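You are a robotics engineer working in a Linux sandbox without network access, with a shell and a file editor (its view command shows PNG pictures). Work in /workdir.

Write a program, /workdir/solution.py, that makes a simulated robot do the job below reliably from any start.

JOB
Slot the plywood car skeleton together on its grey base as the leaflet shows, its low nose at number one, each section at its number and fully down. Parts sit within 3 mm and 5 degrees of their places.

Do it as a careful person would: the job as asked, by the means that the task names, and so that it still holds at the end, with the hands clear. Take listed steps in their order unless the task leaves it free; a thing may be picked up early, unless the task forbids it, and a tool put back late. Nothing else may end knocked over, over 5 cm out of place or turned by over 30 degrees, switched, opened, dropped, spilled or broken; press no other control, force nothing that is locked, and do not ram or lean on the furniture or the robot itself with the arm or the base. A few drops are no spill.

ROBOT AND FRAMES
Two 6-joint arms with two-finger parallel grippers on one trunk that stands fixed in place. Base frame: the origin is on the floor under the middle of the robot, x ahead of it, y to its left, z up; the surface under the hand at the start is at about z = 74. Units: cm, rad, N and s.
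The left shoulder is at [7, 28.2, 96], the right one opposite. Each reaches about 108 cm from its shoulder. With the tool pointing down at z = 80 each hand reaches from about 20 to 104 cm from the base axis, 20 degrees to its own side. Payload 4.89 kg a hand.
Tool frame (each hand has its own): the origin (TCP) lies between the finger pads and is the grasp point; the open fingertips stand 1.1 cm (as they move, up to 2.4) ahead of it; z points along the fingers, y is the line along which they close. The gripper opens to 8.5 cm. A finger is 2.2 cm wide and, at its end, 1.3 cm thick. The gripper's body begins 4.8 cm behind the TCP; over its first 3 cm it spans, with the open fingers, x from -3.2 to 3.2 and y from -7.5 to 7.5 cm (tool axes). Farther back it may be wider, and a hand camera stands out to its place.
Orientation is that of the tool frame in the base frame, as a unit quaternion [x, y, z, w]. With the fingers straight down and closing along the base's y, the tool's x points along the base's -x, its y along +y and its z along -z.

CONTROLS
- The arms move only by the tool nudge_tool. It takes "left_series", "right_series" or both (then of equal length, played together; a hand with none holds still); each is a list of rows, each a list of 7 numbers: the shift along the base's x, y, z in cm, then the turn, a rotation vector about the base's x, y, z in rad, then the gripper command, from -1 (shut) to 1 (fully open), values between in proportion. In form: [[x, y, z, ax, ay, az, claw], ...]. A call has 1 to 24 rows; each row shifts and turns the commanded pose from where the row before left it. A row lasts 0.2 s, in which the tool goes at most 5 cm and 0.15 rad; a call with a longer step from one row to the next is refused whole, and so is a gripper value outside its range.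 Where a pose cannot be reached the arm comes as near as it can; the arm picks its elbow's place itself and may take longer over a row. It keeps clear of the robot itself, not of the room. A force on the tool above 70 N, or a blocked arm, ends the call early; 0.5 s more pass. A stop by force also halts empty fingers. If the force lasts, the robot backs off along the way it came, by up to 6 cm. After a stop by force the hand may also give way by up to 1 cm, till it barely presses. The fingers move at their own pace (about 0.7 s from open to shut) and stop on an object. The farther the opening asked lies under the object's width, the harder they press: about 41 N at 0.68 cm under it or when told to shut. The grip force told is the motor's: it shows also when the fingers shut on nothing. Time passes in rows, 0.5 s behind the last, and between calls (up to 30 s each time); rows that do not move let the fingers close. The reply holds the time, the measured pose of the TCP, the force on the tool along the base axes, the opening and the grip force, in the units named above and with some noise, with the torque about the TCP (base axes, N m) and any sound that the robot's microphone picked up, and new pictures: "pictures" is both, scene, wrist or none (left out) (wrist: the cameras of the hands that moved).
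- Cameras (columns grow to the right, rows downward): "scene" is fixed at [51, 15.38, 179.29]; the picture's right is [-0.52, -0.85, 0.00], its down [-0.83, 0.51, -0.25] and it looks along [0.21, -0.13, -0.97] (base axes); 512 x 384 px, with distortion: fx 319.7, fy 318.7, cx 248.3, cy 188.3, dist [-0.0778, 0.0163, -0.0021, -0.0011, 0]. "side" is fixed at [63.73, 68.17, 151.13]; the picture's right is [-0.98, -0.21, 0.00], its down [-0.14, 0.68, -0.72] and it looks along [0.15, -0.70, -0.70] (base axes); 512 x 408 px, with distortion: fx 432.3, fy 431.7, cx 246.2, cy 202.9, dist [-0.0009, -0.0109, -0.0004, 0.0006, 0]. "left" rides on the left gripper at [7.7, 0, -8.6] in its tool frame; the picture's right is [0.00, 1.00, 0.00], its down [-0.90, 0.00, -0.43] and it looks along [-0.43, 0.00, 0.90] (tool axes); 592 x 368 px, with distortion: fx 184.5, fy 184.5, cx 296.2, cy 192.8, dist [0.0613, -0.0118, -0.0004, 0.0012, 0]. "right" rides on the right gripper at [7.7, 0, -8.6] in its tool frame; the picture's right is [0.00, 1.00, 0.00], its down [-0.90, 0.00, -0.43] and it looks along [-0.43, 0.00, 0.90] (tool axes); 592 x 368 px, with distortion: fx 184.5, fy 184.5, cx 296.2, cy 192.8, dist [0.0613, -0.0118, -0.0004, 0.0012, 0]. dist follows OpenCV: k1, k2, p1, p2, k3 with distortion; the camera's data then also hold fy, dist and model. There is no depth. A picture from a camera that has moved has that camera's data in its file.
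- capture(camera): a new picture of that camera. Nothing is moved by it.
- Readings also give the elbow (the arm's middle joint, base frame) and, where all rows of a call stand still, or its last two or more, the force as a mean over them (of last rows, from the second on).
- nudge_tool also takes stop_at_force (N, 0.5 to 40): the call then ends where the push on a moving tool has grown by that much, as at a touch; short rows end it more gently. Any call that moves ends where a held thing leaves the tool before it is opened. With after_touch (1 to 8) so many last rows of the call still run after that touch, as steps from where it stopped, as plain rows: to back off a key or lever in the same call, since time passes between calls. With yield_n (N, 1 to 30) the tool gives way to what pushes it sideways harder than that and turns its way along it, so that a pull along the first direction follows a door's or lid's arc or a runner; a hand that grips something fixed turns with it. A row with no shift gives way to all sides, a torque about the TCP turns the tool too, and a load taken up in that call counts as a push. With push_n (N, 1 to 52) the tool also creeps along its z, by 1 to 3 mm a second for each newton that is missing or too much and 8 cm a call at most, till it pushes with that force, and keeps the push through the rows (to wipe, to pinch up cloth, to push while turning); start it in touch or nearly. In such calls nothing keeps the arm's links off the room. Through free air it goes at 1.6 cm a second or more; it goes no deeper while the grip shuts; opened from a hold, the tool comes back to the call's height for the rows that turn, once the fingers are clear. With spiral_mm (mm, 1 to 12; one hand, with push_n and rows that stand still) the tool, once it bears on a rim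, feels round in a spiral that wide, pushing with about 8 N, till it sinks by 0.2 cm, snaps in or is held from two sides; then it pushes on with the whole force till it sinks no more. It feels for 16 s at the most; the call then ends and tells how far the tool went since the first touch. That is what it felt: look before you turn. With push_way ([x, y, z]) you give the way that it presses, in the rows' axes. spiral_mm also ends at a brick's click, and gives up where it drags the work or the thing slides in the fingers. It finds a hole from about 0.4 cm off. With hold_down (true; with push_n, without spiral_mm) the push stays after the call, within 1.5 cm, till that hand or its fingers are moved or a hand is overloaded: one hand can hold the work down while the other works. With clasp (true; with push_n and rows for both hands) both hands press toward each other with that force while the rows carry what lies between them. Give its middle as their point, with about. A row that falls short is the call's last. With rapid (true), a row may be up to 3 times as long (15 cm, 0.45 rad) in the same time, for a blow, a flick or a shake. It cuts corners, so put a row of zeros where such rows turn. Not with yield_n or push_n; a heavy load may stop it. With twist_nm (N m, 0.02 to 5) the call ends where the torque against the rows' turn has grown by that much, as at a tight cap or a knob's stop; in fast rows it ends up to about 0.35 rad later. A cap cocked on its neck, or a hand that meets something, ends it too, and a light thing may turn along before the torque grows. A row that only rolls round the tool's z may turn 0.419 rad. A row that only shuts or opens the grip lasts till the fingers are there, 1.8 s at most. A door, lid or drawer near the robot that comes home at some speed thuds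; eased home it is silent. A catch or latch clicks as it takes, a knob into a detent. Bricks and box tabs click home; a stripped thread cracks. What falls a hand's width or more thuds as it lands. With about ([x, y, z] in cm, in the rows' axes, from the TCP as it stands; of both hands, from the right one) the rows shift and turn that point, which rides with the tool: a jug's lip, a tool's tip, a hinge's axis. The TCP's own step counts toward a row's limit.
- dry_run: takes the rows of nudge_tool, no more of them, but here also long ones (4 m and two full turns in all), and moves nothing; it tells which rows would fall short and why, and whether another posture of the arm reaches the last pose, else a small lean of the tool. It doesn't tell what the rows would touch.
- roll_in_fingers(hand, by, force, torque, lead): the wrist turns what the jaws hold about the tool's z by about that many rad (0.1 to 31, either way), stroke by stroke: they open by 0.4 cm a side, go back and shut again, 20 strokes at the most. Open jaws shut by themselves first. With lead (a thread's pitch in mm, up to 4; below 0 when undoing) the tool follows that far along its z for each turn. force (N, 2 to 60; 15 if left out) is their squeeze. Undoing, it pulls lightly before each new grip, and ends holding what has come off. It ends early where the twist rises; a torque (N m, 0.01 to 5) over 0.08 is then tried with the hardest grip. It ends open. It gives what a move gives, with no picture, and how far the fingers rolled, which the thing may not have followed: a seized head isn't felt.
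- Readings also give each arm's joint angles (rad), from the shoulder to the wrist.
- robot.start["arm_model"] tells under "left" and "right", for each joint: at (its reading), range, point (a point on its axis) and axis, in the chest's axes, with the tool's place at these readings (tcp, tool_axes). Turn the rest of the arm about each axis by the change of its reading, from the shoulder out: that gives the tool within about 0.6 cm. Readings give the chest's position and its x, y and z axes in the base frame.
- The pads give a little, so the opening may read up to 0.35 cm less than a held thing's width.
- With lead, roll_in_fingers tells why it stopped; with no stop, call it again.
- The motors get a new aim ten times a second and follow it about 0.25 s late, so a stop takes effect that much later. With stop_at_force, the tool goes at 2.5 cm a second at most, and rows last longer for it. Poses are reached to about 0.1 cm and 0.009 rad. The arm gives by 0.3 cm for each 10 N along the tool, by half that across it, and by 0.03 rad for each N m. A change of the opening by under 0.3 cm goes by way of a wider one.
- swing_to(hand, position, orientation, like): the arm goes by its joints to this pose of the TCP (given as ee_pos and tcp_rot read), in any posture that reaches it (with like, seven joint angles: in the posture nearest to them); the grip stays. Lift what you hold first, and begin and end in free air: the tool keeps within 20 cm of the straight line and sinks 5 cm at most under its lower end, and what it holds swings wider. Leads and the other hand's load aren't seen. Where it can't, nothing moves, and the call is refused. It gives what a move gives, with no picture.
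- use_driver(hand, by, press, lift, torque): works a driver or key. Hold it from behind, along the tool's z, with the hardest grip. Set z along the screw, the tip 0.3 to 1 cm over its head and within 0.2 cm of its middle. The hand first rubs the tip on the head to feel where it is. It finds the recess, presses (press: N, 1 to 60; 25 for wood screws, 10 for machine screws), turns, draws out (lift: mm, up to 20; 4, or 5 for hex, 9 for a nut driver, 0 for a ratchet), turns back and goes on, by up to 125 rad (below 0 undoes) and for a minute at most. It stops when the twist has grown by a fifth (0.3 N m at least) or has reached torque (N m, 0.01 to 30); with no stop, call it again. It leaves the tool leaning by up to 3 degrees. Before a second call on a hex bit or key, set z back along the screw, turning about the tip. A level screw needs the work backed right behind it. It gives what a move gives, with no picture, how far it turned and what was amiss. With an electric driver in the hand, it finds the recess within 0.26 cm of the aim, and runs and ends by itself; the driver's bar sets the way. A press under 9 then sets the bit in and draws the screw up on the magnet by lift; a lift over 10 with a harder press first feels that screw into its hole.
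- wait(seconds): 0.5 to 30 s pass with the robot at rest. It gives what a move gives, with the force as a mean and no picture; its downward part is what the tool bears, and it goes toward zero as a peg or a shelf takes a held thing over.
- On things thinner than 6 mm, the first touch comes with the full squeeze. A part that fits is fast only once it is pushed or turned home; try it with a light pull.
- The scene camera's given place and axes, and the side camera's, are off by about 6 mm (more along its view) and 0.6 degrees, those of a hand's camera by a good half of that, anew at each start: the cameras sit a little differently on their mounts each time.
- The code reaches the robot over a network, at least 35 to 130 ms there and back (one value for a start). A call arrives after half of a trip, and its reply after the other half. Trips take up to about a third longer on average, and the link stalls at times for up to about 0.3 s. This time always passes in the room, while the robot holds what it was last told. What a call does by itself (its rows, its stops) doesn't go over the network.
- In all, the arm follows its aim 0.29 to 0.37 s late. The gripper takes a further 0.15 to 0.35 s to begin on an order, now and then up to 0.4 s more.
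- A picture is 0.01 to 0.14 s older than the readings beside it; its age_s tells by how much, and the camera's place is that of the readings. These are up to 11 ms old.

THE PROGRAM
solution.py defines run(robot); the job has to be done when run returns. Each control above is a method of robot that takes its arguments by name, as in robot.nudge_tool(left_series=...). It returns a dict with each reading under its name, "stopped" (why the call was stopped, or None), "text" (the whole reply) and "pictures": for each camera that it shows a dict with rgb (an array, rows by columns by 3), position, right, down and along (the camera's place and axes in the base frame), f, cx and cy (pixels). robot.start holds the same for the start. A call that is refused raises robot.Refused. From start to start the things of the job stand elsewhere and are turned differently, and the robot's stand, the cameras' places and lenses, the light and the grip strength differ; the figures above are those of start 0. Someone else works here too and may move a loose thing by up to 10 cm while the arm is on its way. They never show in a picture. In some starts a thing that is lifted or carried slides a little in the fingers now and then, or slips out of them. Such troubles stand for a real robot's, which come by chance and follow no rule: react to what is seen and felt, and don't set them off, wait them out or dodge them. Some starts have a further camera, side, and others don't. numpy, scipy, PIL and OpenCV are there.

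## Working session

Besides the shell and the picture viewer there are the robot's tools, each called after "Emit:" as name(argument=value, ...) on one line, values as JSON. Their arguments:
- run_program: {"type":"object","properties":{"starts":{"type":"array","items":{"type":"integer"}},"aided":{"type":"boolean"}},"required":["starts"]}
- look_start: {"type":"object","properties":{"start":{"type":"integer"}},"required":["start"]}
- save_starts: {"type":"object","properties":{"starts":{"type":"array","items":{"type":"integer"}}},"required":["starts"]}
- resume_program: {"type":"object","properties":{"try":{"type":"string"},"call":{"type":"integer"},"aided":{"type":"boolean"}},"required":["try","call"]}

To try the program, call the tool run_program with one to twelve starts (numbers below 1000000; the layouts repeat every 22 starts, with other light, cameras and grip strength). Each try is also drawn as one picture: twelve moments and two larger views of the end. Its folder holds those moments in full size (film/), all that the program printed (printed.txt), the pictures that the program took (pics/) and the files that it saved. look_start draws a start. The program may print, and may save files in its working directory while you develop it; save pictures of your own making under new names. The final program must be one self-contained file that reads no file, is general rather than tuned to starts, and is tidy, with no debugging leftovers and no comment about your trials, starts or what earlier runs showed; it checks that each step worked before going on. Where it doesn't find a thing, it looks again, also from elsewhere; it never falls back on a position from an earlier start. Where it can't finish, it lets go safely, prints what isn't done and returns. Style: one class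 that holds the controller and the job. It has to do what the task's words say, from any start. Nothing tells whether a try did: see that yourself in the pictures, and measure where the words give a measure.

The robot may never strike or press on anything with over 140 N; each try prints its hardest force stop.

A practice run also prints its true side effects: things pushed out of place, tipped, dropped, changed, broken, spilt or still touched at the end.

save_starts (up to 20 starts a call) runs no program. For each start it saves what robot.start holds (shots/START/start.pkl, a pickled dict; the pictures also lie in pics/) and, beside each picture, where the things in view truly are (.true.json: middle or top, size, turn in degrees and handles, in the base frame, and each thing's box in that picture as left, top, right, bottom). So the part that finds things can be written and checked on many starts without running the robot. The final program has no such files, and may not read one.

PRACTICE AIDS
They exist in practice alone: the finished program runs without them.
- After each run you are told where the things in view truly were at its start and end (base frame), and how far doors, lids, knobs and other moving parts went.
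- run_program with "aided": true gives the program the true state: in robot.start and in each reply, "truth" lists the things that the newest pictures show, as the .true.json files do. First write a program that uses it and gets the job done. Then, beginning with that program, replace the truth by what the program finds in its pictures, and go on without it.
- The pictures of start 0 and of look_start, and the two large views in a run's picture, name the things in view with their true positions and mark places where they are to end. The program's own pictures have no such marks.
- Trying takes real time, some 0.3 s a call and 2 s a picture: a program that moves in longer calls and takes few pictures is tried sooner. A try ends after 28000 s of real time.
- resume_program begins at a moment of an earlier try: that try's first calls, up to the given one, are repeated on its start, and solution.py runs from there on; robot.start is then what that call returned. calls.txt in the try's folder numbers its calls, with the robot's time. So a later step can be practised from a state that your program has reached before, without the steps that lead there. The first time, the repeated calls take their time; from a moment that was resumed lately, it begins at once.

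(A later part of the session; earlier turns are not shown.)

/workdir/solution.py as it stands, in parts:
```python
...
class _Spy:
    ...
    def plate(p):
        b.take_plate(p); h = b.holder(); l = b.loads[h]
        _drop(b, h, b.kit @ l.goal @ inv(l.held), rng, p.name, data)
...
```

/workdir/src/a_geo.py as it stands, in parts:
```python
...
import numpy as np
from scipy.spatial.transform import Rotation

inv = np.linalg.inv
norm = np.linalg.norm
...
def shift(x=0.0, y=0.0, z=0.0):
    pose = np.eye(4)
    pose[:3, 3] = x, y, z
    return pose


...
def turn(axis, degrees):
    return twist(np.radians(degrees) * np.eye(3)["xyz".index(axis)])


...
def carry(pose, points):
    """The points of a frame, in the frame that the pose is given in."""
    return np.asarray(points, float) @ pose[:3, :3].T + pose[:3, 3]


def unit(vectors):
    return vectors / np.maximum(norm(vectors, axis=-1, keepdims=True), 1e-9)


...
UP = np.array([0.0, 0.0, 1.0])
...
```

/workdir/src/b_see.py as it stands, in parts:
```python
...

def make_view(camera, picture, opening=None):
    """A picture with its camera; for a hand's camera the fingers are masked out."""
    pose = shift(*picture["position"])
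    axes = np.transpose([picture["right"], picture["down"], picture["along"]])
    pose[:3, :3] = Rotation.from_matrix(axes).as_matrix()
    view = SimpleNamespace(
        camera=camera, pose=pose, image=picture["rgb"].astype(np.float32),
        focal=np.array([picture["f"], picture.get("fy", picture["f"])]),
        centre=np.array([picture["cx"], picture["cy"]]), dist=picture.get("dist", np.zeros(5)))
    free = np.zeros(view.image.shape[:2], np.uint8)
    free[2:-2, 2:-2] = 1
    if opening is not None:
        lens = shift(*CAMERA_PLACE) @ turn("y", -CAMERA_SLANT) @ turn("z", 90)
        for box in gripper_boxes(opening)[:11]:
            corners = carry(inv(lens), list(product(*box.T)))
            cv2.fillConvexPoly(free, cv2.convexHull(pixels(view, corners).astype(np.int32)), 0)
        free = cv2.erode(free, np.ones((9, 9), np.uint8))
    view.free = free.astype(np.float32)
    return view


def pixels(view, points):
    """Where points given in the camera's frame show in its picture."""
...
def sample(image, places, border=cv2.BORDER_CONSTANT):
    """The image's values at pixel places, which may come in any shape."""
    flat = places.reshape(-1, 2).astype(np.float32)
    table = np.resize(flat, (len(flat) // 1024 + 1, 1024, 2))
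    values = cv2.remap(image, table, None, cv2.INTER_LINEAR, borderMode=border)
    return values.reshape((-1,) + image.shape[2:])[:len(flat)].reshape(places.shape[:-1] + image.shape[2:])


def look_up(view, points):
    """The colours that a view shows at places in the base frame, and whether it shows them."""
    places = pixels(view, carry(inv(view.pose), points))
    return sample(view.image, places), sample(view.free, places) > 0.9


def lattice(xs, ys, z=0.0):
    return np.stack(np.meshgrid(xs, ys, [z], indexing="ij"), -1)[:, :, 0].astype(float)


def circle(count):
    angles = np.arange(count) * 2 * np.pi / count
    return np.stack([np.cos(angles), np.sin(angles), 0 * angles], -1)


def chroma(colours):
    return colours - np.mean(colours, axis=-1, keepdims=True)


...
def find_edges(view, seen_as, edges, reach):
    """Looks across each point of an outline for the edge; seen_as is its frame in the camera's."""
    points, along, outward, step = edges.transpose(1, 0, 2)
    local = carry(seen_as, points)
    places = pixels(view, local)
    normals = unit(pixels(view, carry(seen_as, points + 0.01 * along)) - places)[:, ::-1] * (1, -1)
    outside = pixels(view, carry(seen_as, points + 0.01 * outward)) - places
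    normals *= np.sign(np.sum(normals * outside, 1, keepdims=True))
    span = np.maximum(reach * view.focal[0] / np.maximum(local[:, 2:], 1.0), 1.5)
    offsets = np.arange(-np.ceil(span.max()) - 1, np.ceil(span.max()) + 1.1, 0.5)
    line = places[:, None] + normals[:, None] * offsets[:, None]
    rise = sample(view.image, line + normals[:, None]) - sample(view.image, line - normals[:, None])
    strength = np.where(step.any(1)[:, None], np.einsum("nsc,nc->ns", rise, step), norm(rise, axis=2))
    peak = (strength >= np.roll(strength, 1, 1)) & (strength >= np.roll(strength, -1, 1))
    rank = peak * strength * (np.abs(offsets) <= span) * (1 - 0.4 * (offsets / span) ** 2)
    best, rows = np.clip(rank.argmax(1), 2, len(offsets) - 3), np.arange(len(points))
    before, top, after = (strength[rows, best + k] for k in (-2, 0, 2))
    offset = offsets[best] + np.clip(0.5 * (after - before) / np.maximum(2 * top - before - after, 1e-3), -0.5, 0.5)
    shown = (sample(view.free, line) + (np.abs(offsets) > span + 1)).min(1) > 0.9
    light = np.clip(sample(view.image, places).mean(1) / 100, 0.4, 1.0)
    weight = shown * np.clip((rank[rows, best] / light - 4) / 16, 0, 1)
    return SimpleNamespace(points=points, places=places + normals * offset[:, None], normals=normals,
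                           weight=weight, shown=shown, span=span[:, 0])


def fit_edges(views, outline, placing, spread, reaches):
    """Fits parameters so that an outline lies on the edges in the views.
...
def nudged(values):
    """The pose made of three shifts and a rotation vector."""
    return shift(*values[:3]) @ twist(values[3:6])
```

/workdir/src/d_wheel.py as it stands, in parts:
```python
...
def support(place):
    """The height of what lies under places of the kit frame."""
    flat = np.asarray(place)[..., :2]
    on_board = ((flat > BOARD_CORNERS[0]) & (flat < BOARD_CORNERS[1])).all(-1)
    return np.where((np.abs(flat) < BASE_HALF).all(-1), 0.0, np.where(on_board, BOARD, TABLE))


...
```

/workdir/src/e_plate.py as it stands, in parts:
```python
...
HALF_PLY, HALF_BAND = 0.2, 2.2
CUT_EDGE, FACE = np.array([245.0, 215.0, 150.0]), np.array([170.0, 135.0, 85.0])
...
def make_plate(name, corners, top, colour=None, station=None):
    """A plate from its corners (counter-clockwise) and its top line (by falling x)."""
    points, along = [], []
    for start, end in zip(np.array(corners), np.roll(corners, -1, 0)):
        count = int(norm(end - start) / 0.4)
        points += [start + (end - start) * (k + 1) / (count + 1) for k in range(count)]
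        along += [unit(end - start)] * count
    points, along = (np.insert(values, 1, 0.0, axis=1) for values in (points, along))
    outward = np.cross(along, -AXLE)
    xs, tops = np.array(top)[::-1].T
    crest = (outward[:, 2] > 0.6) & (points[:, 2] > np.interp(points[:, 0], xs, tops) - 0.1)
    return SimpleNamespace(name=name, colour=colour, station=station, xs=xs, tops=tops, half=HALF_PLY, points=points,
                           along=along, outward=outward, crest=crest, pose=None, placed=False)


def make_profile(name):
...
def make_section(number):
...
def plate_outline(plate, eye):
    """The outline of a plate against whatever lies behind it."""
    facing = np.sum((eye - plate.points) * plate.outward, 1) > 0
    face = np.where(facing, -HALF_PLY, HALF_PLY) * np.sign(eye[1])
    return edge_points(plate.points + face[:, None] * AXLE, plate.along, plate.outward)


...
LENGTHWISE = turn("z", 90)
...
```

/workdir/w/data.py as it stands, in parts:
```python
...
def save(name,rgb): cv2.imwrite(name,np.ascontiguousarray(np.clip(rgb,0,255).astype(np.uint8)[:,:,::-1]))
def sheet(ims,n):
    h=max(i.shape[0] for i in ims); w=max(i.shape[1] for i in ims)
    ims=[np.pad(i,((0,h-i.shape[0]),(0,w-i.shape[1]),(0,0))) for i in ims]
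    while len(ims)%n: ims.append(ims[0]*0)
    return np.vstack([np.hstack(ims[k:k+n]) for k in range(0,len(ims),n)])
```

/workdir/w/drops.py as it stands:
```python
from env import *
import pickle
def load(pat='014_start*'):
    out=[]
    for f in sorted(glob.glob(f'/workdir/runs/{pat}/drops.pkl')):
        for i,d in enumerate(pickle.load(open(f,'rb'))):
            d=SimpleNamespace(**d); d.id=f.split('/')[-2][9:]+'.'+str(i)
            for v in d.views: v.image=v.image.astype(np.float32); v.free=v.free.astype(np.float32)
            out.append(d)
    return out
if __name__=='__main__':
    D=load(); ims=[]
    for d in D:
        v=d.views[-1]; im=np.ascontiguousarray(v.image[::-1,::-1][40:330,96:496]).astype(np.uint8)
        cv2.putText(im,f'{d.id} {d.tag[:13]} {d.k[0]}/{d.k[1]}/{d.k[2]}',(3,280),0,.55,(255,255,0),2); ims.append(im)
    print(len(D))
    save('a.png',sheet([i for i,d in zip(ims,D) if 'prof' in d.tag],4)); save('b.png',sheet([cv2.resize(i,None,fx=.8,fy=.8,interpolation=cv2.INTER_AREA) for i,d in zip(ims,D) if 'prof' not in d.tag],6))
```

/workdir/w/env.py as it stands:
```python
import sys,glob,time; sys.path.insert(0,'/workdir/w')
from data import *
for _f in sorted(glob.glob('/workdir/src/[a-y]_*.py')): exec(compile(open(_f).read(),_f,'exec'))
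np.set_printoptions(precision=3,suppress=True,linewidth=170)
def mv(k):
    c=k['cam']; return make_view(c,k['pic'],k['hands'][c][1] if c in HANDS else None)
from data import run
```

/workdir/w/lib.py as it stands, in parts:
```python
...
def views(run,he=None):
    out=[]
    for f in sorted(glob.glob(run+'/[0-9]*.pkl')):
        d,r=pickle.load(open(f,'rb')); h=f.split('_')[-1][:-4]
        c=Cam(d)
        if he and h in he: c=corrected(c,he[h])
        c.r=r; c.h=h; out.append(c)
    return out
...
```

View /workdir/w/a.png

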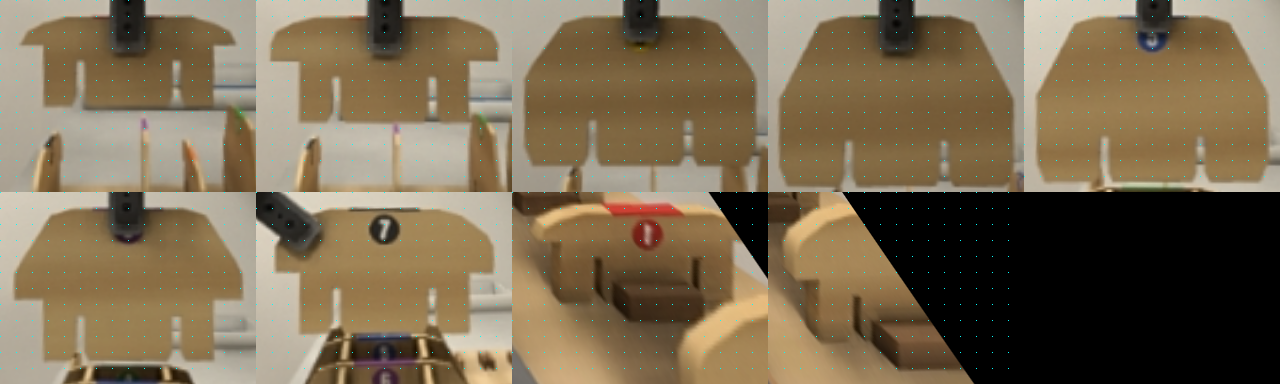

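```bash
cd /workdir && cp -r src w/src_v2 && python3 - <<'E'
import re
def sub(p,a,b,n=1):
    s=open(p).read(); assert a in s,(p,a); open(p,'w').write(s.replace(a,b) if n==0 else s.replace(a,b,n))
# depth veil
sub('src/b_see.py','''    view.free = free.astype(np.float32)
    return view
''','''    view.free, view.depth = free.astype(np.float32), np.full(free.shape, FAR, np.float32)
    return view
''')
sub('src/b_see.py','''def make_view(camera''','''FAR = 1000.0


def make_view(camera''')
sub('src/b_see.py','''def look_up(view, points):
    """The colours that a view shows at places in the base frame, and whether it shows them."""
    places = pixels(view, carry(inv(view.pose), points))
    return sample(view.image, places), sample(view.free, places) > 0.9
''','''def in_sight(view, places, ranges):
    """Whether nothing known covers what lies at these pixel places and ranges."""
    return (sample(view.free, places) > 0.9) & (sample(view.depth, places) > ranges - 0.6)


def look_up(view, points):
    """The colours that a view shows at places in the base frame, and whether it shows them."""
    local = carry(inv(view.pose), points)
    places = pixels(view, local)
    return sample(view.image, places), in_sight(view, places, norm(local, axis=-1))


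def depth_map(view, points, spread):
    """For each pixel, the range of the nearest of the points that show within a square around it."""
    local = carry(inv(view.pose), np.reshape(points, (-1, 3)))
    columns, rows = np.round(pixels(view, local)).astype(int).T + 1
    depth = np.full(np.add(view.free.shape, 2), FAR, np.float32)
    np.minimum.at(depth, (rows.clip(0, depth.shape[0] - 1), columns.clip(0, depth.shape[1] - 1)), norm(local, axis=1))
    return cv2.erode(depth[1:-1, 1:-1], np.ones((spread, spread)))


def veiled(view, plates):
    """The view with the plates standing in the way of what lies behind them."""
    faces = [carry(plate.pose, plate.face) for plate in plates] + [np.zeros((0, 3))]
    return SimpleNamespace(**{**vars(view), "depth": depth_map(view, np.concatenate(faces), 5)})
''')
sub('src/b_see.py','''    shown = (sample(view.free, line) + (np.abs(offsets) > span + 1)).min(1) > 0.9
''','''    shown = (in_sight(view, line, norm(local, axis=1, keepdims=True)) | (np.abs(offsets) > span + 1)).all(1)
''')
sub('src/e_plate.py','''    return SimpleNamespace(name=name, colour=colour, station=station, xs=xs, tops=tops, half=HALF_PLY, points=points,
                           along=along, outward=outward, crest=crest, pose=None, placed=False)''',
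'''    face = lattice(np.arange(xs[0], xs[-1], 0.15), np.arange(0, tops.max(), 0.15))[..., [0, 2, 1]]
    return SimpleNamespace(name=name, colour=colour, station=station, xs=xs, tops=tops, feet=0 * xs, half=HALF_PLY,
                           points=points, along=along, outward=outward, crest=crest,
                           face=face[face[..., 2] < np.interp(face[..., 0], xs, tops)], pose=None, placed=False)''')
open('src/ee_lost.py','w').write('''

# ------------------------------------------------- finding a plate in any pose

GRAIN = 0.35
DISC_DROP, DISC_RADIUS = 1.3, 0.9


def edge_tensors(view):
    """For each pixel a tensor T, such that t T t is high where an edge along the direction t shows there."""
    logs = cv2.GaussianBlur(np.log(view.image + 20), None, 0.7)
    rises = np.gradient(logs, axis=1) + 1j * np.gradient(logs, axis=0)
    doubled = np.sum(rises ** 2, 2)
    strength, angle = np.sqrt(np.abs(doubled)).astype(np.float32), np.angle(doubled) / 2
    weight = np.clip(strength / 0.05 - 0.3, 0, 1) * (strength / (cv2.dilate(strength, np.ones((3, 3))) + 1e-6)) ** 4
    rows, columns = np.indices(angle.shape)
    rays = unit(np.dstack([(np.dstack([columns, rows]) - view.centre) / view.focal, np.ones_like(angle)]))
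    across = unit(np.cross(rays, np.dstack([-np.sin(angle), np.cos(angle), 0 * angle])))
    along, across = np.cross(across, rays) @ view.pose[:3, :3].T, across @ view.pose[:3, :3].T
    tensors = (weight * view.free)[..., None] * (pair_products(along) - pair_products(across))
    return cv2.GaussianBlur(tensors.astype(np.float32), None, 1.0)


def pair_products(vectors):
    """The products of the parts of vectors, scaled so that two such rows multiply to the squared dot product."""
    return np.concatenate([vectors ** 2, 2 ** 0.5 * vectors * np.roll(vectors, 1, -1)], -1)


def disc_likeness(view, colour):
    """For each pixel, how much it looks like a small patch of a colour on plywood."""
    logs = np.log(view.image + 20)
    wanted = np.log(colour + 20) - np.log(CUT_EDGE + 20)
    change = cv2.GaussianBlur(logs, None, 1.5) - np.log(cv2.medianBlur(view.image.astype(np.uint8), 25) + 20.0)
    miss = change - 0.8 * wanted
    scale = np.hypot(norm(chroma(wanted)), 0.3 * wanted.mean())
    return np.clip(1 - np.hypot(norm(chroma(miss), axis=2), 0.3 * miss.mean(2)) / scale / 0.8, 0, 1).astype(np.float32)


def evidence(views, plates, colour, cells):
    """What the views show in each cell that the known plates do not explain: edge tensors, and the colour."""
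    rims = np.concatenate([carry(plate.pose, plate.points) for plate in plates] + [np.zeros((0, 3))])
    total, count = np.zeros(cells.shape[:-1] + (7,), np.float32), np.full(cells.shape[:-1], 2.0, np.float32)
    for view in views:
        fresh = SimpleNamespace(**{**vars(view), "free": view.free * (depth_map(view, rims, 5) == FAR)})
        patches = 0 * view.free if colour is None else disc_likeness(view, colour)
        local = carry(inv(view.pose), cells).astype(np.float32)
        places = pixels(view, local)
        shown = in_sight(fresh, places, norm(local, axis=-1))
        total[shown] += sample(np.dstack([edge_tensors(fresh), patches]), places[shown])
        count += shown
    return total / count[..., None]


def fit_plate(views, plate, guess, slack=0.6):
    """A plate's pose fitted in all respects, and the share of its shown outline that fits in each view."""
    middle = shift(z=plate.tops.max() / 2)

    def pose(params):
        return guess @ middle @ nudged(params) @ inv(middle)

    params, shares = fit_edges(views, lambda eye: plate_outline(plate, eye), lambda params, view: inv(view.pose) @ pose(params),
                               (slack, slack, slack, 0.15 * slack, 0.1 * slack, 0.1 * slack), (slack, 0.4, 0.3, 0.2, 0.2))
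    return pose(params), shares


def search_plate(views, plate, plates, solids, guesses, random):
    """Candidates for a plate's pose, the best first: guesses (axes and places of its middle) climb up the evidence."""
    axes, places = guesses
    middle = plate.tops.max() / 2 * UP
    every = len(plate.points) // 70
    points, along = plate.points[::every] - middle, plate.along[::every]
    outermost = carry(shift(), np.einsum("nij,kj->nki", axes[:300], points) + places[:300, None])
    low, high = np.percentile(outermost, (0.5, 99.5), axis=(0, 1))
    cells = np.stack(np.meshgrid(*(np.arange(a, b, GRAIN) for a, b in zip(low, high)), indexing="ij"), -1)
    field = evidence(views, plates, plate.colour, cells)
    return field, cells
''')
E
cat > w/t_lost.py <<'E'
from drops import *
from scipy.ndimage import gaussian_filter
def refresh(d):
    P=[make_profile(d.plates[0].name),make_profile(d.plates[1].name)]+[make_section(n) for n in range(1,8)]
    for p,q in zip(P,d.plates): p.pose,p.placed=q.pose,q.placed
    d.plates=P
    for v in d.views: v.depth=np.full(v.free.shape,FAR,np.float32)
    d.plate=[p for p in P if p.name==d.tag][0]
def truth_of(d):
    h=d.plate.tops.max()
    T=[t for t in d.truth if t['name'].startswith('plywood')]
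    known=[carry(p.pose,(0,0,p.tops.max()/2)) for p in d.plates if p.pose is not None]
    return [t for t in T if all(norm(np.array(t['centre'])-k)>0.8 for k in known)]
if __name__=='__main__':
    D=[d for d in load() if d.tag!='wheel']
    for d in D:
        refresh(d); print(d.id,d.tag,d.place.round(0),[(t['name'][8:12],carry(inv(d.kit),t['centre']).round(1).tolist(),t['yaw'],t['tilt']) for t in truth_of(d)])
    d=D[1]; t=time.time(); v=d.views[-1]; T=edge_tensors(v); print(time.time()-t)
    ims=[v.image,np.repeat(norm(T,axis=2)[...,None]*400,3,2)]
    for i in (1,2,4,8,12,16,17):
        d=D[i]; v=d.views[-1]
        if d.plate.colour is not None: ims.append(np.clip(v.image*0.4+disc_likeness(v,d.plate.colour)[...,None]*400,0,255))
    save('a.png',sheet([i[::-1,::-1] for i in ims],3))
E
cd w && python3 t_lost.py
```

```text
15.0 the near side profile [-2. -3.  0.] [('side', [6.8, -0.1, 4.8], -90.0, 28)]
15.1 section 7 [-0. -7.  0.] [('side', [6.8, -0.1, 4.8], -90.0, 28), ('sect', [-4.0, 6.7, 0.8], -124.0, 81)]
15.2 section 4 [1. 0. 0.] [('side', [6.9, -0.2, 4.8], -90.0, 29), ('sect', [6.9, 8.1, 8.6], 177.0, 20), ('sect', [-4.0, 6.7, 0.8], -124.0, 81)]
16.0 the far side profile [4. 2. 0.] [('side', [7.8, 0.0, 1.4], -90.0, 66)]
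16.1 the near side profile [6. 4. 0.] [('side', [7.8, 0.0, 1.4], -90.0, 66), ('side', [13.7, 0.4, 1.7], -91.0, 88)]
16.2 section 5 [ 1. -4.  0.] [('side', [8.0, 0.1, 1.4], -89.0, 66), ('side', [13.7, 0.4, 1.7], -91.0, 88), ('sect', [8.4, -0.1, 3.1], -160.0, 94)]
16.3 section 4 [ 1. -0.  0.] [('side', [8.2, 0.1, 1.3], -89.0, 67), ('side', [13.7, 0.4, 1.7], -91.0, 88), ('sect', [4.8, 5.2, 3.7], -157.0, 82), ('sect', [8.8, -0.1, 3.1], -158.0, 91)]
17.0 the near side profile [ 1. -4.  0.] [('side', [7.9, 0.0, 3.4], -89.0, 41)]
17.1 section 4 [ 7. 15.  0.] [('side', [8.3, 0.0, 3.1], -92.0, 46), ('sect', [8.4, 20.9, 3.3], -36.0, 91)]
18.0 the near side profile [9. 3. 0.] [('side', [20.0, 0.4, 7.3], -90.0, 0)]
18.1 section 5 [14. 24.  0.] [('side', [20.0, 0.4, 7.3], -90.0, 0), ('sect', [16.6, 29.4, 3.9], -90.0, 0)]
18.2 section 3 [ 6. 10.  0.] [('side', [24.3, -0.7, 3.2], -83.0, 74), ('sect', [14.1, -0.1, -1.0], 90.0, 90), ('sect', [16.6, 29.4, 3.9], -90.0, 0)]
19.2 section 2 [ 5. 22.  0.] [('sect', [9.3, 29.2, 2.4], -90.0, 47)]
19.3 section 1 [ 1. 12.  0.] [('sect', [0.9, 14.5, 6.4], 180.0, 108), ('sect', [9.3, 29.2, 2.4], -90.0, 47)]
23.2 section 3 [ 2. 13.  0.] [('sect', [5.0, 17.6, 4.0], -82.0, 34)]
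23.3 section 4 [ 1. -0.  0.] [('sect', [5.0, 17.6, 4.1], -83.0, 34), ('sect', [29.6, 17.3, 0.1], 94.0, 111)]
24.2 section 1 [ 1. 13.  0.] [('sect', [0.8, 14.7, 6.3], 176.0, 72)]
24.3 section 7 [-4. 15.  0.] [('sect', [0.8, 14.7, 6.3], 176.0, 72), ('sect', [-132.5, 33.4, -72.1], 172.0, 0)]
24.4 section 4 [3. 5. 0.] [('sect', [5.2, 19.9, 0.8], 175.0, 50), ('sect', [16.0, 31.3, 4.1], 87.0, 173), ('sect', [-132.5, 33.4, -72.1], 172.0, 0)]
25.2 section 1 [ 0. 17.  0.] [('sect', [1.3, 21.4, 1.5], 157.0, 19)]
25.3 section 5 [10. 16.  0.] [('sect', [1.3, 21.4, 1.5], 157.0, 19), ('sect', [13.0, 27.6, 3.8], -89.0, 15)]
26.0 the far side profile [4. 2. 0.] [('side', [3.7, 0.0, 5.5], -90.0, 23)]
26.1 the near side profile [-2.  3.  0.] [('side', [3.7, 0.0, 5.5], -90.0, 23), ('side', [4.7, 0.4, 5.8], -90.0, 29)]
26.2 section 1 [ 1. 12.  0.] [('side', [3.7, 0.0, 5.5], -90.0, 23), ('side', [4.7, 0.4, 5.8], -90.0, 29), ('sect', [-60.0, 15.4, -75.8], 156.0, 90)]
26.3 section 6 [ 1. -8.  0.] [('side', [3.7, 0.0, 5.5], -90.0, 23), ('side', [4.7, 0.4, 5.8], -90.0, 29), ('sect', [-60.0, 15.4, -75.8], 156.0, 90), ('sect', [-3.0, 5.3, 0.7], -146.0, 96)]
27.0 the far side profile [4. 3. 0.] [('side', [3.2, -0.0, 8.5], -91.0, 0)]
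27.1 the near side profile [1. 4. 0.] [('side', [-3.9, -0.2, 2.8], -89.0, 90), ('side', [7.7, 0.2, 1.4], -90.0, 65)]
27.2 section 1 [-1. 25.  0.] [('side', [-3.9, -0.2, 2.8], -89.0, 90), ('side', [7.7, 0.2, 1.4], -90.0, 65), ('sect', [-4.5, 28.9, 1.6], -90.0, 60)]
27.3 section 6 [ 2. 28.  0.] [('side', [-3.9, -0.2, 2.8], -89.0, 90), ('side', [7.7, 0.2, 1.4], -90.0, 65), ('sect', [-4.5, 28.9, 1.6], -90.0, 60), ('sect', [2.4, 29.2, 3.5], -90.0, 0)]
28.0 the far side profile [4. 2. 0.] [('side', [3.9, 0.0, 5.9], -90.0, 0)]
28.1 the near side profile [12.  4.  0.] [('side', [3.9, 0.0, 5.9], -90.0, 0), ('side', [20.6, 0.4, 4.7], -90.0, 0)]
28.2 section 6 [1. 3. 0.] [('side', [3.9, 0.0, 5.9], -90.0, 0), ('side', [20.6, 0.4, 4.7], -90.0, 0), ('sect', [1.8, 21.2, 1.1], -164.0, 70)]
28.3 section 1 [ 1. 15.  0.] [('side', [4.0, -0.1, 5.9], -90.0, 0), ('side', [20.6, 0.4, 4.7], -90.0, 0), ('sect', [-0.6, 25.7, 1.2], -145.0, 98), ('sect', [7.1, 30.3, 2.1], -90.0, 0), ('sect', [1.2, 22.1, 0.7], -180.0, 69)]Traceback (most recent call last):
  File "/workdir/w/t_lost.py", line 18, in <module>
    d=D[1]; t=time.time(); v=d.views[-1]; T=edge_tensors(v); print(time.time()-t)
                                            ^^^^^^^^^^^^
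NameError: name 'edge_tensors' is not defined
```

View /workdir/w/a.png

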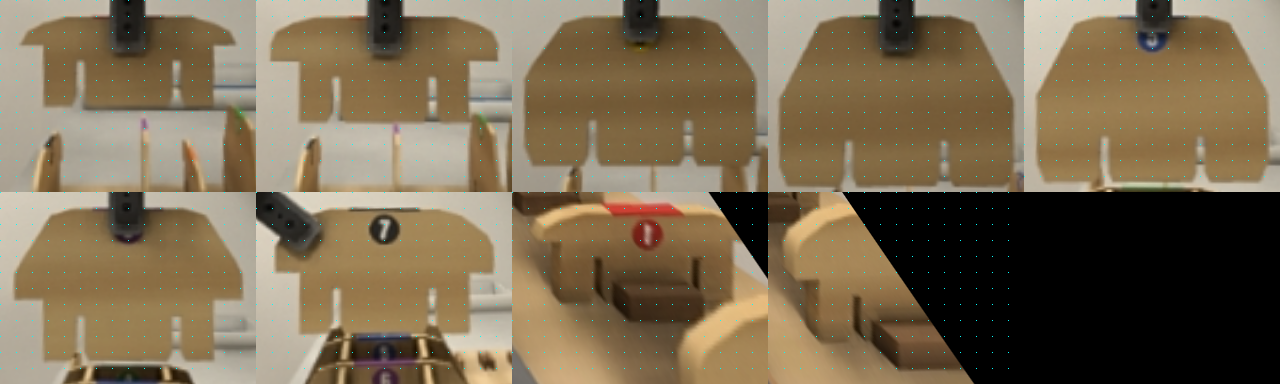

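```bash
cd /workdir && mv src/g_job.py src/h_job.py && mv src/f_plan.py src/g_plan.py && mv src/ee_lost.py src/f_lost.py && python3 - <<'E'
p='src/f_lost.py'; s=open(p).read()
s=s[:s.index('def search_plate')]+'''def search_plate(views, plate, plates, cells, blocked, guess, shifts, turns):
    """Likely poses of a plate within a grid of cells, the best first.

    Poses are drawn around the guess (shifts and turns give their spread, along the base's
    axes and about the plate's own) and then climb up the evidence.
    """
    random = np.random.default_rng(0)
    field = evidence(views, plates, plate.colour, cells)
    anchor = (plate.tops.max() / 2 if plate.colour is None else plate.tops.max() - DISC_DROP) * UP
    every = len(plate.points) // 70
    points, along = plate.points[::every] - anchor, plate.along[::every]

    def scores(table, axes, places):
        def at(spots):
            index = np.round((spots - cells[0, 0, 0]) / GRAIN).astype(np.int32)
            return table[np.ravel_multi_index(np.moveaxis(index, -1, 0), blocked.shape, mode="clip")]

        frames = axes.transpose(0, 2, 1)
        tensors = at(points @ frames + places[:, None])[..., :6]
        return np.einsum("nkc,nkc->n", tensors, pair_products(along @ frames)) / len(points) + 0.3 * at(places)[:, 6]

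    chance = np.exp(-0.5 * np.sum(((cells - carry(guess, anchor)) / shifts) ** 2, -1)) * ~blocked
    chance = (chance * (1.0 if plate.colour is None else field[..., 6] ** 4 + 1e-12)).ravel()
    places = cells.reshape(-1, 3)[random.choice(len(chance), 60000, p=chance / chance.sum())]
    axes = guess[:3, :3] @ Rotation.from_euler("xyz", random.normal(0, turns, (len(places), 3))).as_matrix()
    sway = 1 / np.array([plate.tops.max() / 2, plate.xs[-1], plate.xs[-1]])
    for blur, count, rounds in ((0.8, 2000, 40), (0.45, 500, 50), (0.2, 150, 60)):
        table = gaussian_filter(field, (blur / GRAIN,) * 3 + (0,)) * (1 + 3 * blur)
        table[blocked, :3] = -0.5
        table = table.reshape(-1, 7)
        best = np.concatenate([scores(table, axes[k:k + 5000], places[k:k + 5000]) for k in range(0, len(axes), 5000)])
        kept = np.argsort(-best)[:count]
        axes, places, best = axes[kept], places[kept], best[kept]
        for _ in range(rounds):
            steps = random.normal(0, blur, (count, 6)) * (random.random((count, 6)) < 0.5)
            tried = axes @ Rotation.from_rotvec(1.3 * sway * steps[:, 3:]).as_matrix(), places + steps[:, :3]
            gains = scores(table, *tried)
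            better = gains > best
            axes[better], places[better], best[better] = tried[0][better], tried[1][better], gains[better]
    poses = np.tile(np.eye(4), (count, 1, 1))
    poses[:, :3, :3], poses[:, :3, 3] = axes, places - axes @ anchor
    distinct = []
    for pose in poses[np.argsort(-best)]:
        if all(misfit(plate, pose, other) > 1.0 for other in distinct):
            distinct.append(pose)
    return distinct


def misfit(plate, pose, other):
    """How far apart the outlines of a plate are at two poses, at the most; a section may face either way."""
    flips = (0,) if plate.colour is None else (0, 180)
    return min(norm(carry(pose, plate.points) - carry(other @ turn("z", flip), plate.points), axis=1).max() for flip in flips)


def cell_grid(low, high):
    return np.stack(np.meshgrid(*(np.arange(a, b, GRAIN) for a, b in zip(low, high)), indexing="ij"), -1)
'''
open(p,'w').write(s)
p='src/a_geo.py'; s=open(p).read()
s=s.replace("from scipy.spatial","from scipy.ndimage import gaussian_filter\nfrom scipy.spatial"); open(p,'w').write(s)
E
cat > w/t_lost2.py <<'E'
from t_lost import *
D=[d for d in load() if d.tag!='wheel']
sel=sys.argv[1]; out=[]; last=None
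def draw(v,plate,pose,tag):
    p=pixels(v,carry(inv(v.pose)@pose,plate.points)); im=v.image.astype(np.uint8).copy()
    c=np.clip(p.mean(0).astype(int),(150,100),np.array(im.shape[1::-1])-(150,100))
    for q in p: cv2.circle(im,tuple(np.round(q).astype(int).tolist()),0,(255,0,255),-1)
    im=np.ascontiguousarray(im[c[1]-100:c[1]+100,c[0]-150:c[0]+150][::-1,::-1]); cv2.putText(im,tag,(3,14),0,.5,(0,255,255),1); return im
for d in D:
    run_=d.id.split('.')[0]
    if sel!='all' and run_ not in sel.split(','): continue
    refresh(d)
    if run_!=last: found={}
    last=run_
    for p in d.plates:
        if p.name in found: p.pose=found[p.name]
    T=truth_of(d); T=[t for t in T if ('side' in t['name'])==(d.plate.colour is None) and abs(sorted(t['size'])[1]-d.plate.tops.max())<0.25]
    known=[p for p in d.plates if p.pose is not None]
    t=time.time()
    views=[veiled(v,known) for v in d.views]
    cells=cell_grid(carry(d.kit,(-14,-28,-2.8)),carry(d.kit,(34,42,17)))
    loc=carry(inv(d.kit),cells); blocked=loc[...,2]<support(loc)-0.3
    prof=d.plate.colour is None
    guess=d.kit@shift(d.place[0]+4,0 if prof else d.place[1],-2)@LENGTHWISE
    C=search_plate(views,d.plate,known,cells,blocked,guess,(14,2.5,5) if prof else (18,18,8),(1.5,0.06,0.12) if prof else (9,9,9))
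    t1=time.time()-t
    F=[fit_plate(views,d.plate,c) for c in C[:6]]
    sc=[np.sort(f[1])[::-1][:4].mean() for f in F]; b=int(np.argmax(sc)); pose=F[b][0]
    mid=carry(pose,(0,0,d.plate.tops.max()/2)); err=min([norm(mid-t['centre']) for t in T]+[99])
    print(d.id,d.tag[:12],f'{t1:.0f}s {time.time()-t:.0f}s',len(C),'best',b,np.round(sc,2),'err %.2f'%err,'tilt %.0f'%np.degrees(np.arccos(pose[2,2])),F[b][1].round(2),flush=True)
    if err<1.5: found[d.tag]=pose
    out.append(draw(d.views[int(np.argmax(F[b][1][1:]))+1],d.plate,pose,d.id))
save(sys.argv[2],sheet(out,6))
E
cd w && (python3 t_lost2.py 15,16,17,18,19,23 a.png > a.txt 2>&1 & python3 t_lost2.py 24,25,26,27,28 b.png > b.txt 2>&1; wait; cat a.txt b.txt)
```

```text
15.0 the near sid 18s 20s 78 best 4 [0.35 0.24 0.31 0.21 0.46 0.44] err 14.10 tilt 39 [0.32 0.1  0.6  0.22 0.23 0.57 0.35]
15.1 section 7 19s 20s 53 best 0 [0.9  0.32 0.2  0.23 0.31 0.3 ] err 0.11 tilt 80 [0.95 0.98 0.88 0.8  0.74 0.62 0.67]
15.2 section 4 24s 25s 38 best 0 [0.81 0.8  0.28 0.35 0.26 0.27] err 0.10 tilt 20 [0.69 0.72 0.89 0.84 0.72 0.65 0.78]
16.0 the far side 16s 17s 4 best 0 [0.82 0.74 0.74 0.81] err 0.04 tilt 65 [0.82 0.88 0.81 0.75 0.7  0.74 0.67]
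16.1 the near sid 12s 13s 5 best 3 [0.87 0.65 0.87 0.88 0.52] err 0.09 tilt 86 [0.98 0.69 0.69 0.9  0.79 0.69 0.83]
16.2 section 5 17s 17s 3 best 0 [0.81 0.72 0.61] err 0.12 tilt 93 [0.9  0.65 0.71 0.82 0.79 0.74 0.72]
16.3 section 4 19s 20s 9 best 0 [0.86 0.85 0.8  0.56 0.4  0.39] err 0.09 tilt 81 [0.83 0.6  0.92 0.85 0.69 0.79 0.83]
17.0 the near sid 14s 15s 60 best 0 [0.76 0.33 0.76 0.65 0.51 0.43] err 0.13 tilt 41 [0.75 0.37 0.83 0.62 0.19 0.83 0.  ]
17.1 section 4 16s 17s 10 best 0 [0.82 0.82 0.65 0.77 0.35 0.33] err 0.09 tilt 91 [0.81 0.83 0.65 0.75 0.82 0.83 0.8 ]
18.0 the near sid 15s 16s 2 best 0 [0.71 0.56] err 0.07 tilt 0 [0.67 0.67 0.46 0.68 0.74 0.55 0.77]
18.1 section 5 14s 14s 4 best 1 [0.79 0.8  0.79 0.56] err 0.21 tilt 0 [0.83 0.79 0.61 0.72 0.67 0.65 0.86]
18.2 section 3 17s 18s 4 best 1 [0.76 0.8  0.63 0.65] err 0.08 tilt 90 [0.63 0.71 0.73 0.72 0.94 0.81 0.31]
19.2 section 2 20s 20s 30 best 1 [0.4  0.42 0.34 0.34 0.41 0.34] err 21.73 tilt 52 [0.27 0.42 0.27 0.43 0.51 0.09 0.32]
19.3 section 1 14s 15s 3 best 1 [0.88 0.88 0.35] err 0.08 tilt 108 [0.94 0.73 0.9  0.83 0.75 0.86 0.61]
23.2 section 3 17s 18s 23 best 0 [0.87 0.86 0.86 0.58 0.86 0.74] err 0.10 tilt 35 [0.84 0.87 0.81 0.9  0.68 0.82 0.85]
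23.3 section 4 21s 22s 7 best 5 [0.88 0.87 0.86 0.84 0.87 0.88] err 0.15 tilt 109 [0.83 0.78 0.   1.   0.79 0.79 0.89]
24.2 section 1 17s 17s 4 best 2 [0.82 0.81 0.83 0.82] err 0.28 tilt 68 [0.98 0.57 0.65 0.8  0.73 0.79 0.46]
24.3 section 7 20s 21s 60 best 0 [0.37 0.32 0.34 0.35 0.36 0.26] err 99.00 tilt 163 [0.64 0.   0.39 0.45 0.   0.   0.  ]
24.4 section 4 21s 22s 108 best 0 [0.89 0.43 0.43 0.48 0.39 0.42] err 0.07 tilt 172 [0.81 0.63 0.   0.92 0.95 0.78 0.88]
25.2 section 1 15s 16s 19 best 5 [0.38 0.76 0.47 0.36 0.33 0.76] err 0.12 tilt 19 [0.74 0.66 0.74 0.86 0.67 0.57 0.72]
25.3 section 5 18s 18s 102 best 5 [0.41 0.47 0.51 0.5  0.44 0.77] err 0.37 tilt 16 [0.4  0.84 0.9  0.49 0.56 0.73 0.6 ]
26.0 the far side 14s 15s 4 best 1 [0.82 0.84 0.55 0.45] err 0.04 tilt 23 [0.64 0.51 0.86 0.8  0.53 0.87 0.81]
26.1 the near sid 14s 16s 96 best 2 [0.37 0.51 0.52 0.36 0.46 0.45] err 23.48 tilt 60 [0.27 0.99 0.17 0.29 0.44 0.23 0.36]
26.2 section 1 15s 16s 24 best 3 [0.34 0.32 0.32 0.36 0.29 0.34] err 93.15 tilt 108 [0.36 0.31 0.37 0.27 0.35 0.35 0.25]
26.3 section 6 15s 15s 2 best 0 [0.89 0.89] err 0.13 tilt 94 [0.93 0.8  0.61 0.9  0.84 0.87 0.84]
27.0 the far side 12s 13s 3 best 2 [0.8  0.8  0.81] err 0.02 tilt 0 [0.81 0.81 0.58 0.67 0.82 0.64 0.79]
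27.1 the near sid 10s 11s 5 best 1 [0.86 0.87 0.62 0.6  0.53] err 0.06 tilt 90 [0.99 0.8  0.8  0.87 0.76 0.72 0.72]
27.2 section 1 23s 23s 8 best 3 [0.75 0.53 0.75 0.82 0.73 0.48] err 0.10 tilt 59 [0.73 0.79 0.7  0.89 0.84 0.75 0.  ]
27.3 section 6 17s 17s 2 best 1 [0.81 0.81] err 0.12 tilt 0 [0.53 0.9  0.76 0.71 0.88 0.7  0.59]
28.0 the far side 11s 12s 4 best 3 [0.78 0.48 0.78 0.78] err 0.03 tilt 0 [0.66 0.82 0.53 0.7  0.81 0.57 0.78]
28.1 the near sid 17s 18s 2 best 0 [0.78 0.6 ] err 0.10 tilt 0 [0.69 0.85 0.51 0.8  0.78 0.62 0.68]
28.2 section 6 20s 21s 15 best 0 [0.83 0.83 0.4  0.41 0.39 0.44] err 0.11 tilt 70 [0.84 0.87 0.38 0.8  0.76 0.68 0.83]
28.3 section 1 15s 16s 4 best 1 [0.82 0.85 0.84 0.79] err 0.11 tilt 101 [0.87 0.55 0.77 0.88 0.84 0.81 0.7 ]
```

```bash
cd /workdir/w && cat > t_lost3.py <<'E'
from t_lost import *
D={d.id:d for d in load('014_start15')}
d=D['15.0']; refresh(d); known=[p for p in d.plates if p.pose is not None]
views=[veiled(v,known) for v in d.views]
mid=shift(z=d.plate.tops.max()/2)
G=d.kit@shift(6.8,-0.1,4.8)@LENGTHWISE@turn('x',-28)@inv(mid)
pose,sh=fit_plate(views,d.plate,G); print(sh,carry(inv(d.kit)@pose,mid[:3,3]))
cells=cell_grid(carry(d.kit,(-14,-28,-2.8)),carry(d.kit,(34,42,17)))
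field=evidence(views,known,None,cells)
loc=carry(inv(d.kit),cells); blocked=loc[...,2]<support(loc)-0.3
C=search_plate(views,d.plate,known,cells,blocked,d.kit@shift(2,0,-2)@LENGTHWISE,(14,2.5,5),(1.5,.06,.12))
for blur in (.8,.45,.2):
    t=gaussian_filter(field,(blur/GRAIN,)*3+(0,))*(1+3*blur)
    def sc(P):
        i=np.clip(np.round((carry(P,d.plate.points)-cells[0,0,0])/GRAIN).astype(int),0,np.array(cells.shape[:3])-1)
        return (t[tuple(i.T)][:,:6]*pair_products(d.plate.along@P[:3,:3].T)).sum(1).mean()
    print(blur,round(sc(pose),3),[round(sc(c),3) for c in C[:5]])
print([carry(inv(d.kit)@c,mid[:3,3]).round(1) for c in C[:5]])
ims=[]
for v in views[1:]:
    im=v.image.astype(np.uint8).copy()
    for P,col in((pose,(255,0,255)),(C[0],(0,255,255))):
        pts=carry(P,d.plate.points); s=look_up(v,pts)[1]
        for q in pixels(v,carry(inv(v.pose),pts))[s]: cv2.circle(im,tuple(np.round(q).astype(int).tolist()),0,col,-1)
    ims.append(im[::-1,::-1])
save('a.png',sheet(ims,3))
E
python3 t_lost3.py
```

```text
[0.884 0.273 0.538 0.645 0.088 0.611 0.   ] [ 6.881 -0.128  4.74 ]
0.8 0.145 [np.float64(0.146), np.float64(0.148), np.float64(0.151), np.float64(0.147), np.float64(0.145)]
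0.45 0.125 [np.float64(0.127), np.float64(0.128), np.float64(0.13), np.float64(0.133), np.float64(0.131)]
0.2 0.117 [np.float64(0.125), np.float64(0.124), np.float64(0.126), np.float64(0.121), np.float64(0.121)]
[array([ 8.6, -1.8,  4.3]), array([8.5, 1.3, 4.3]), array([ 8.6, -0.3,  4.2]), array([20.8,  4.3,  3.1]), array([20.7,  3.1,  3.1])]
```

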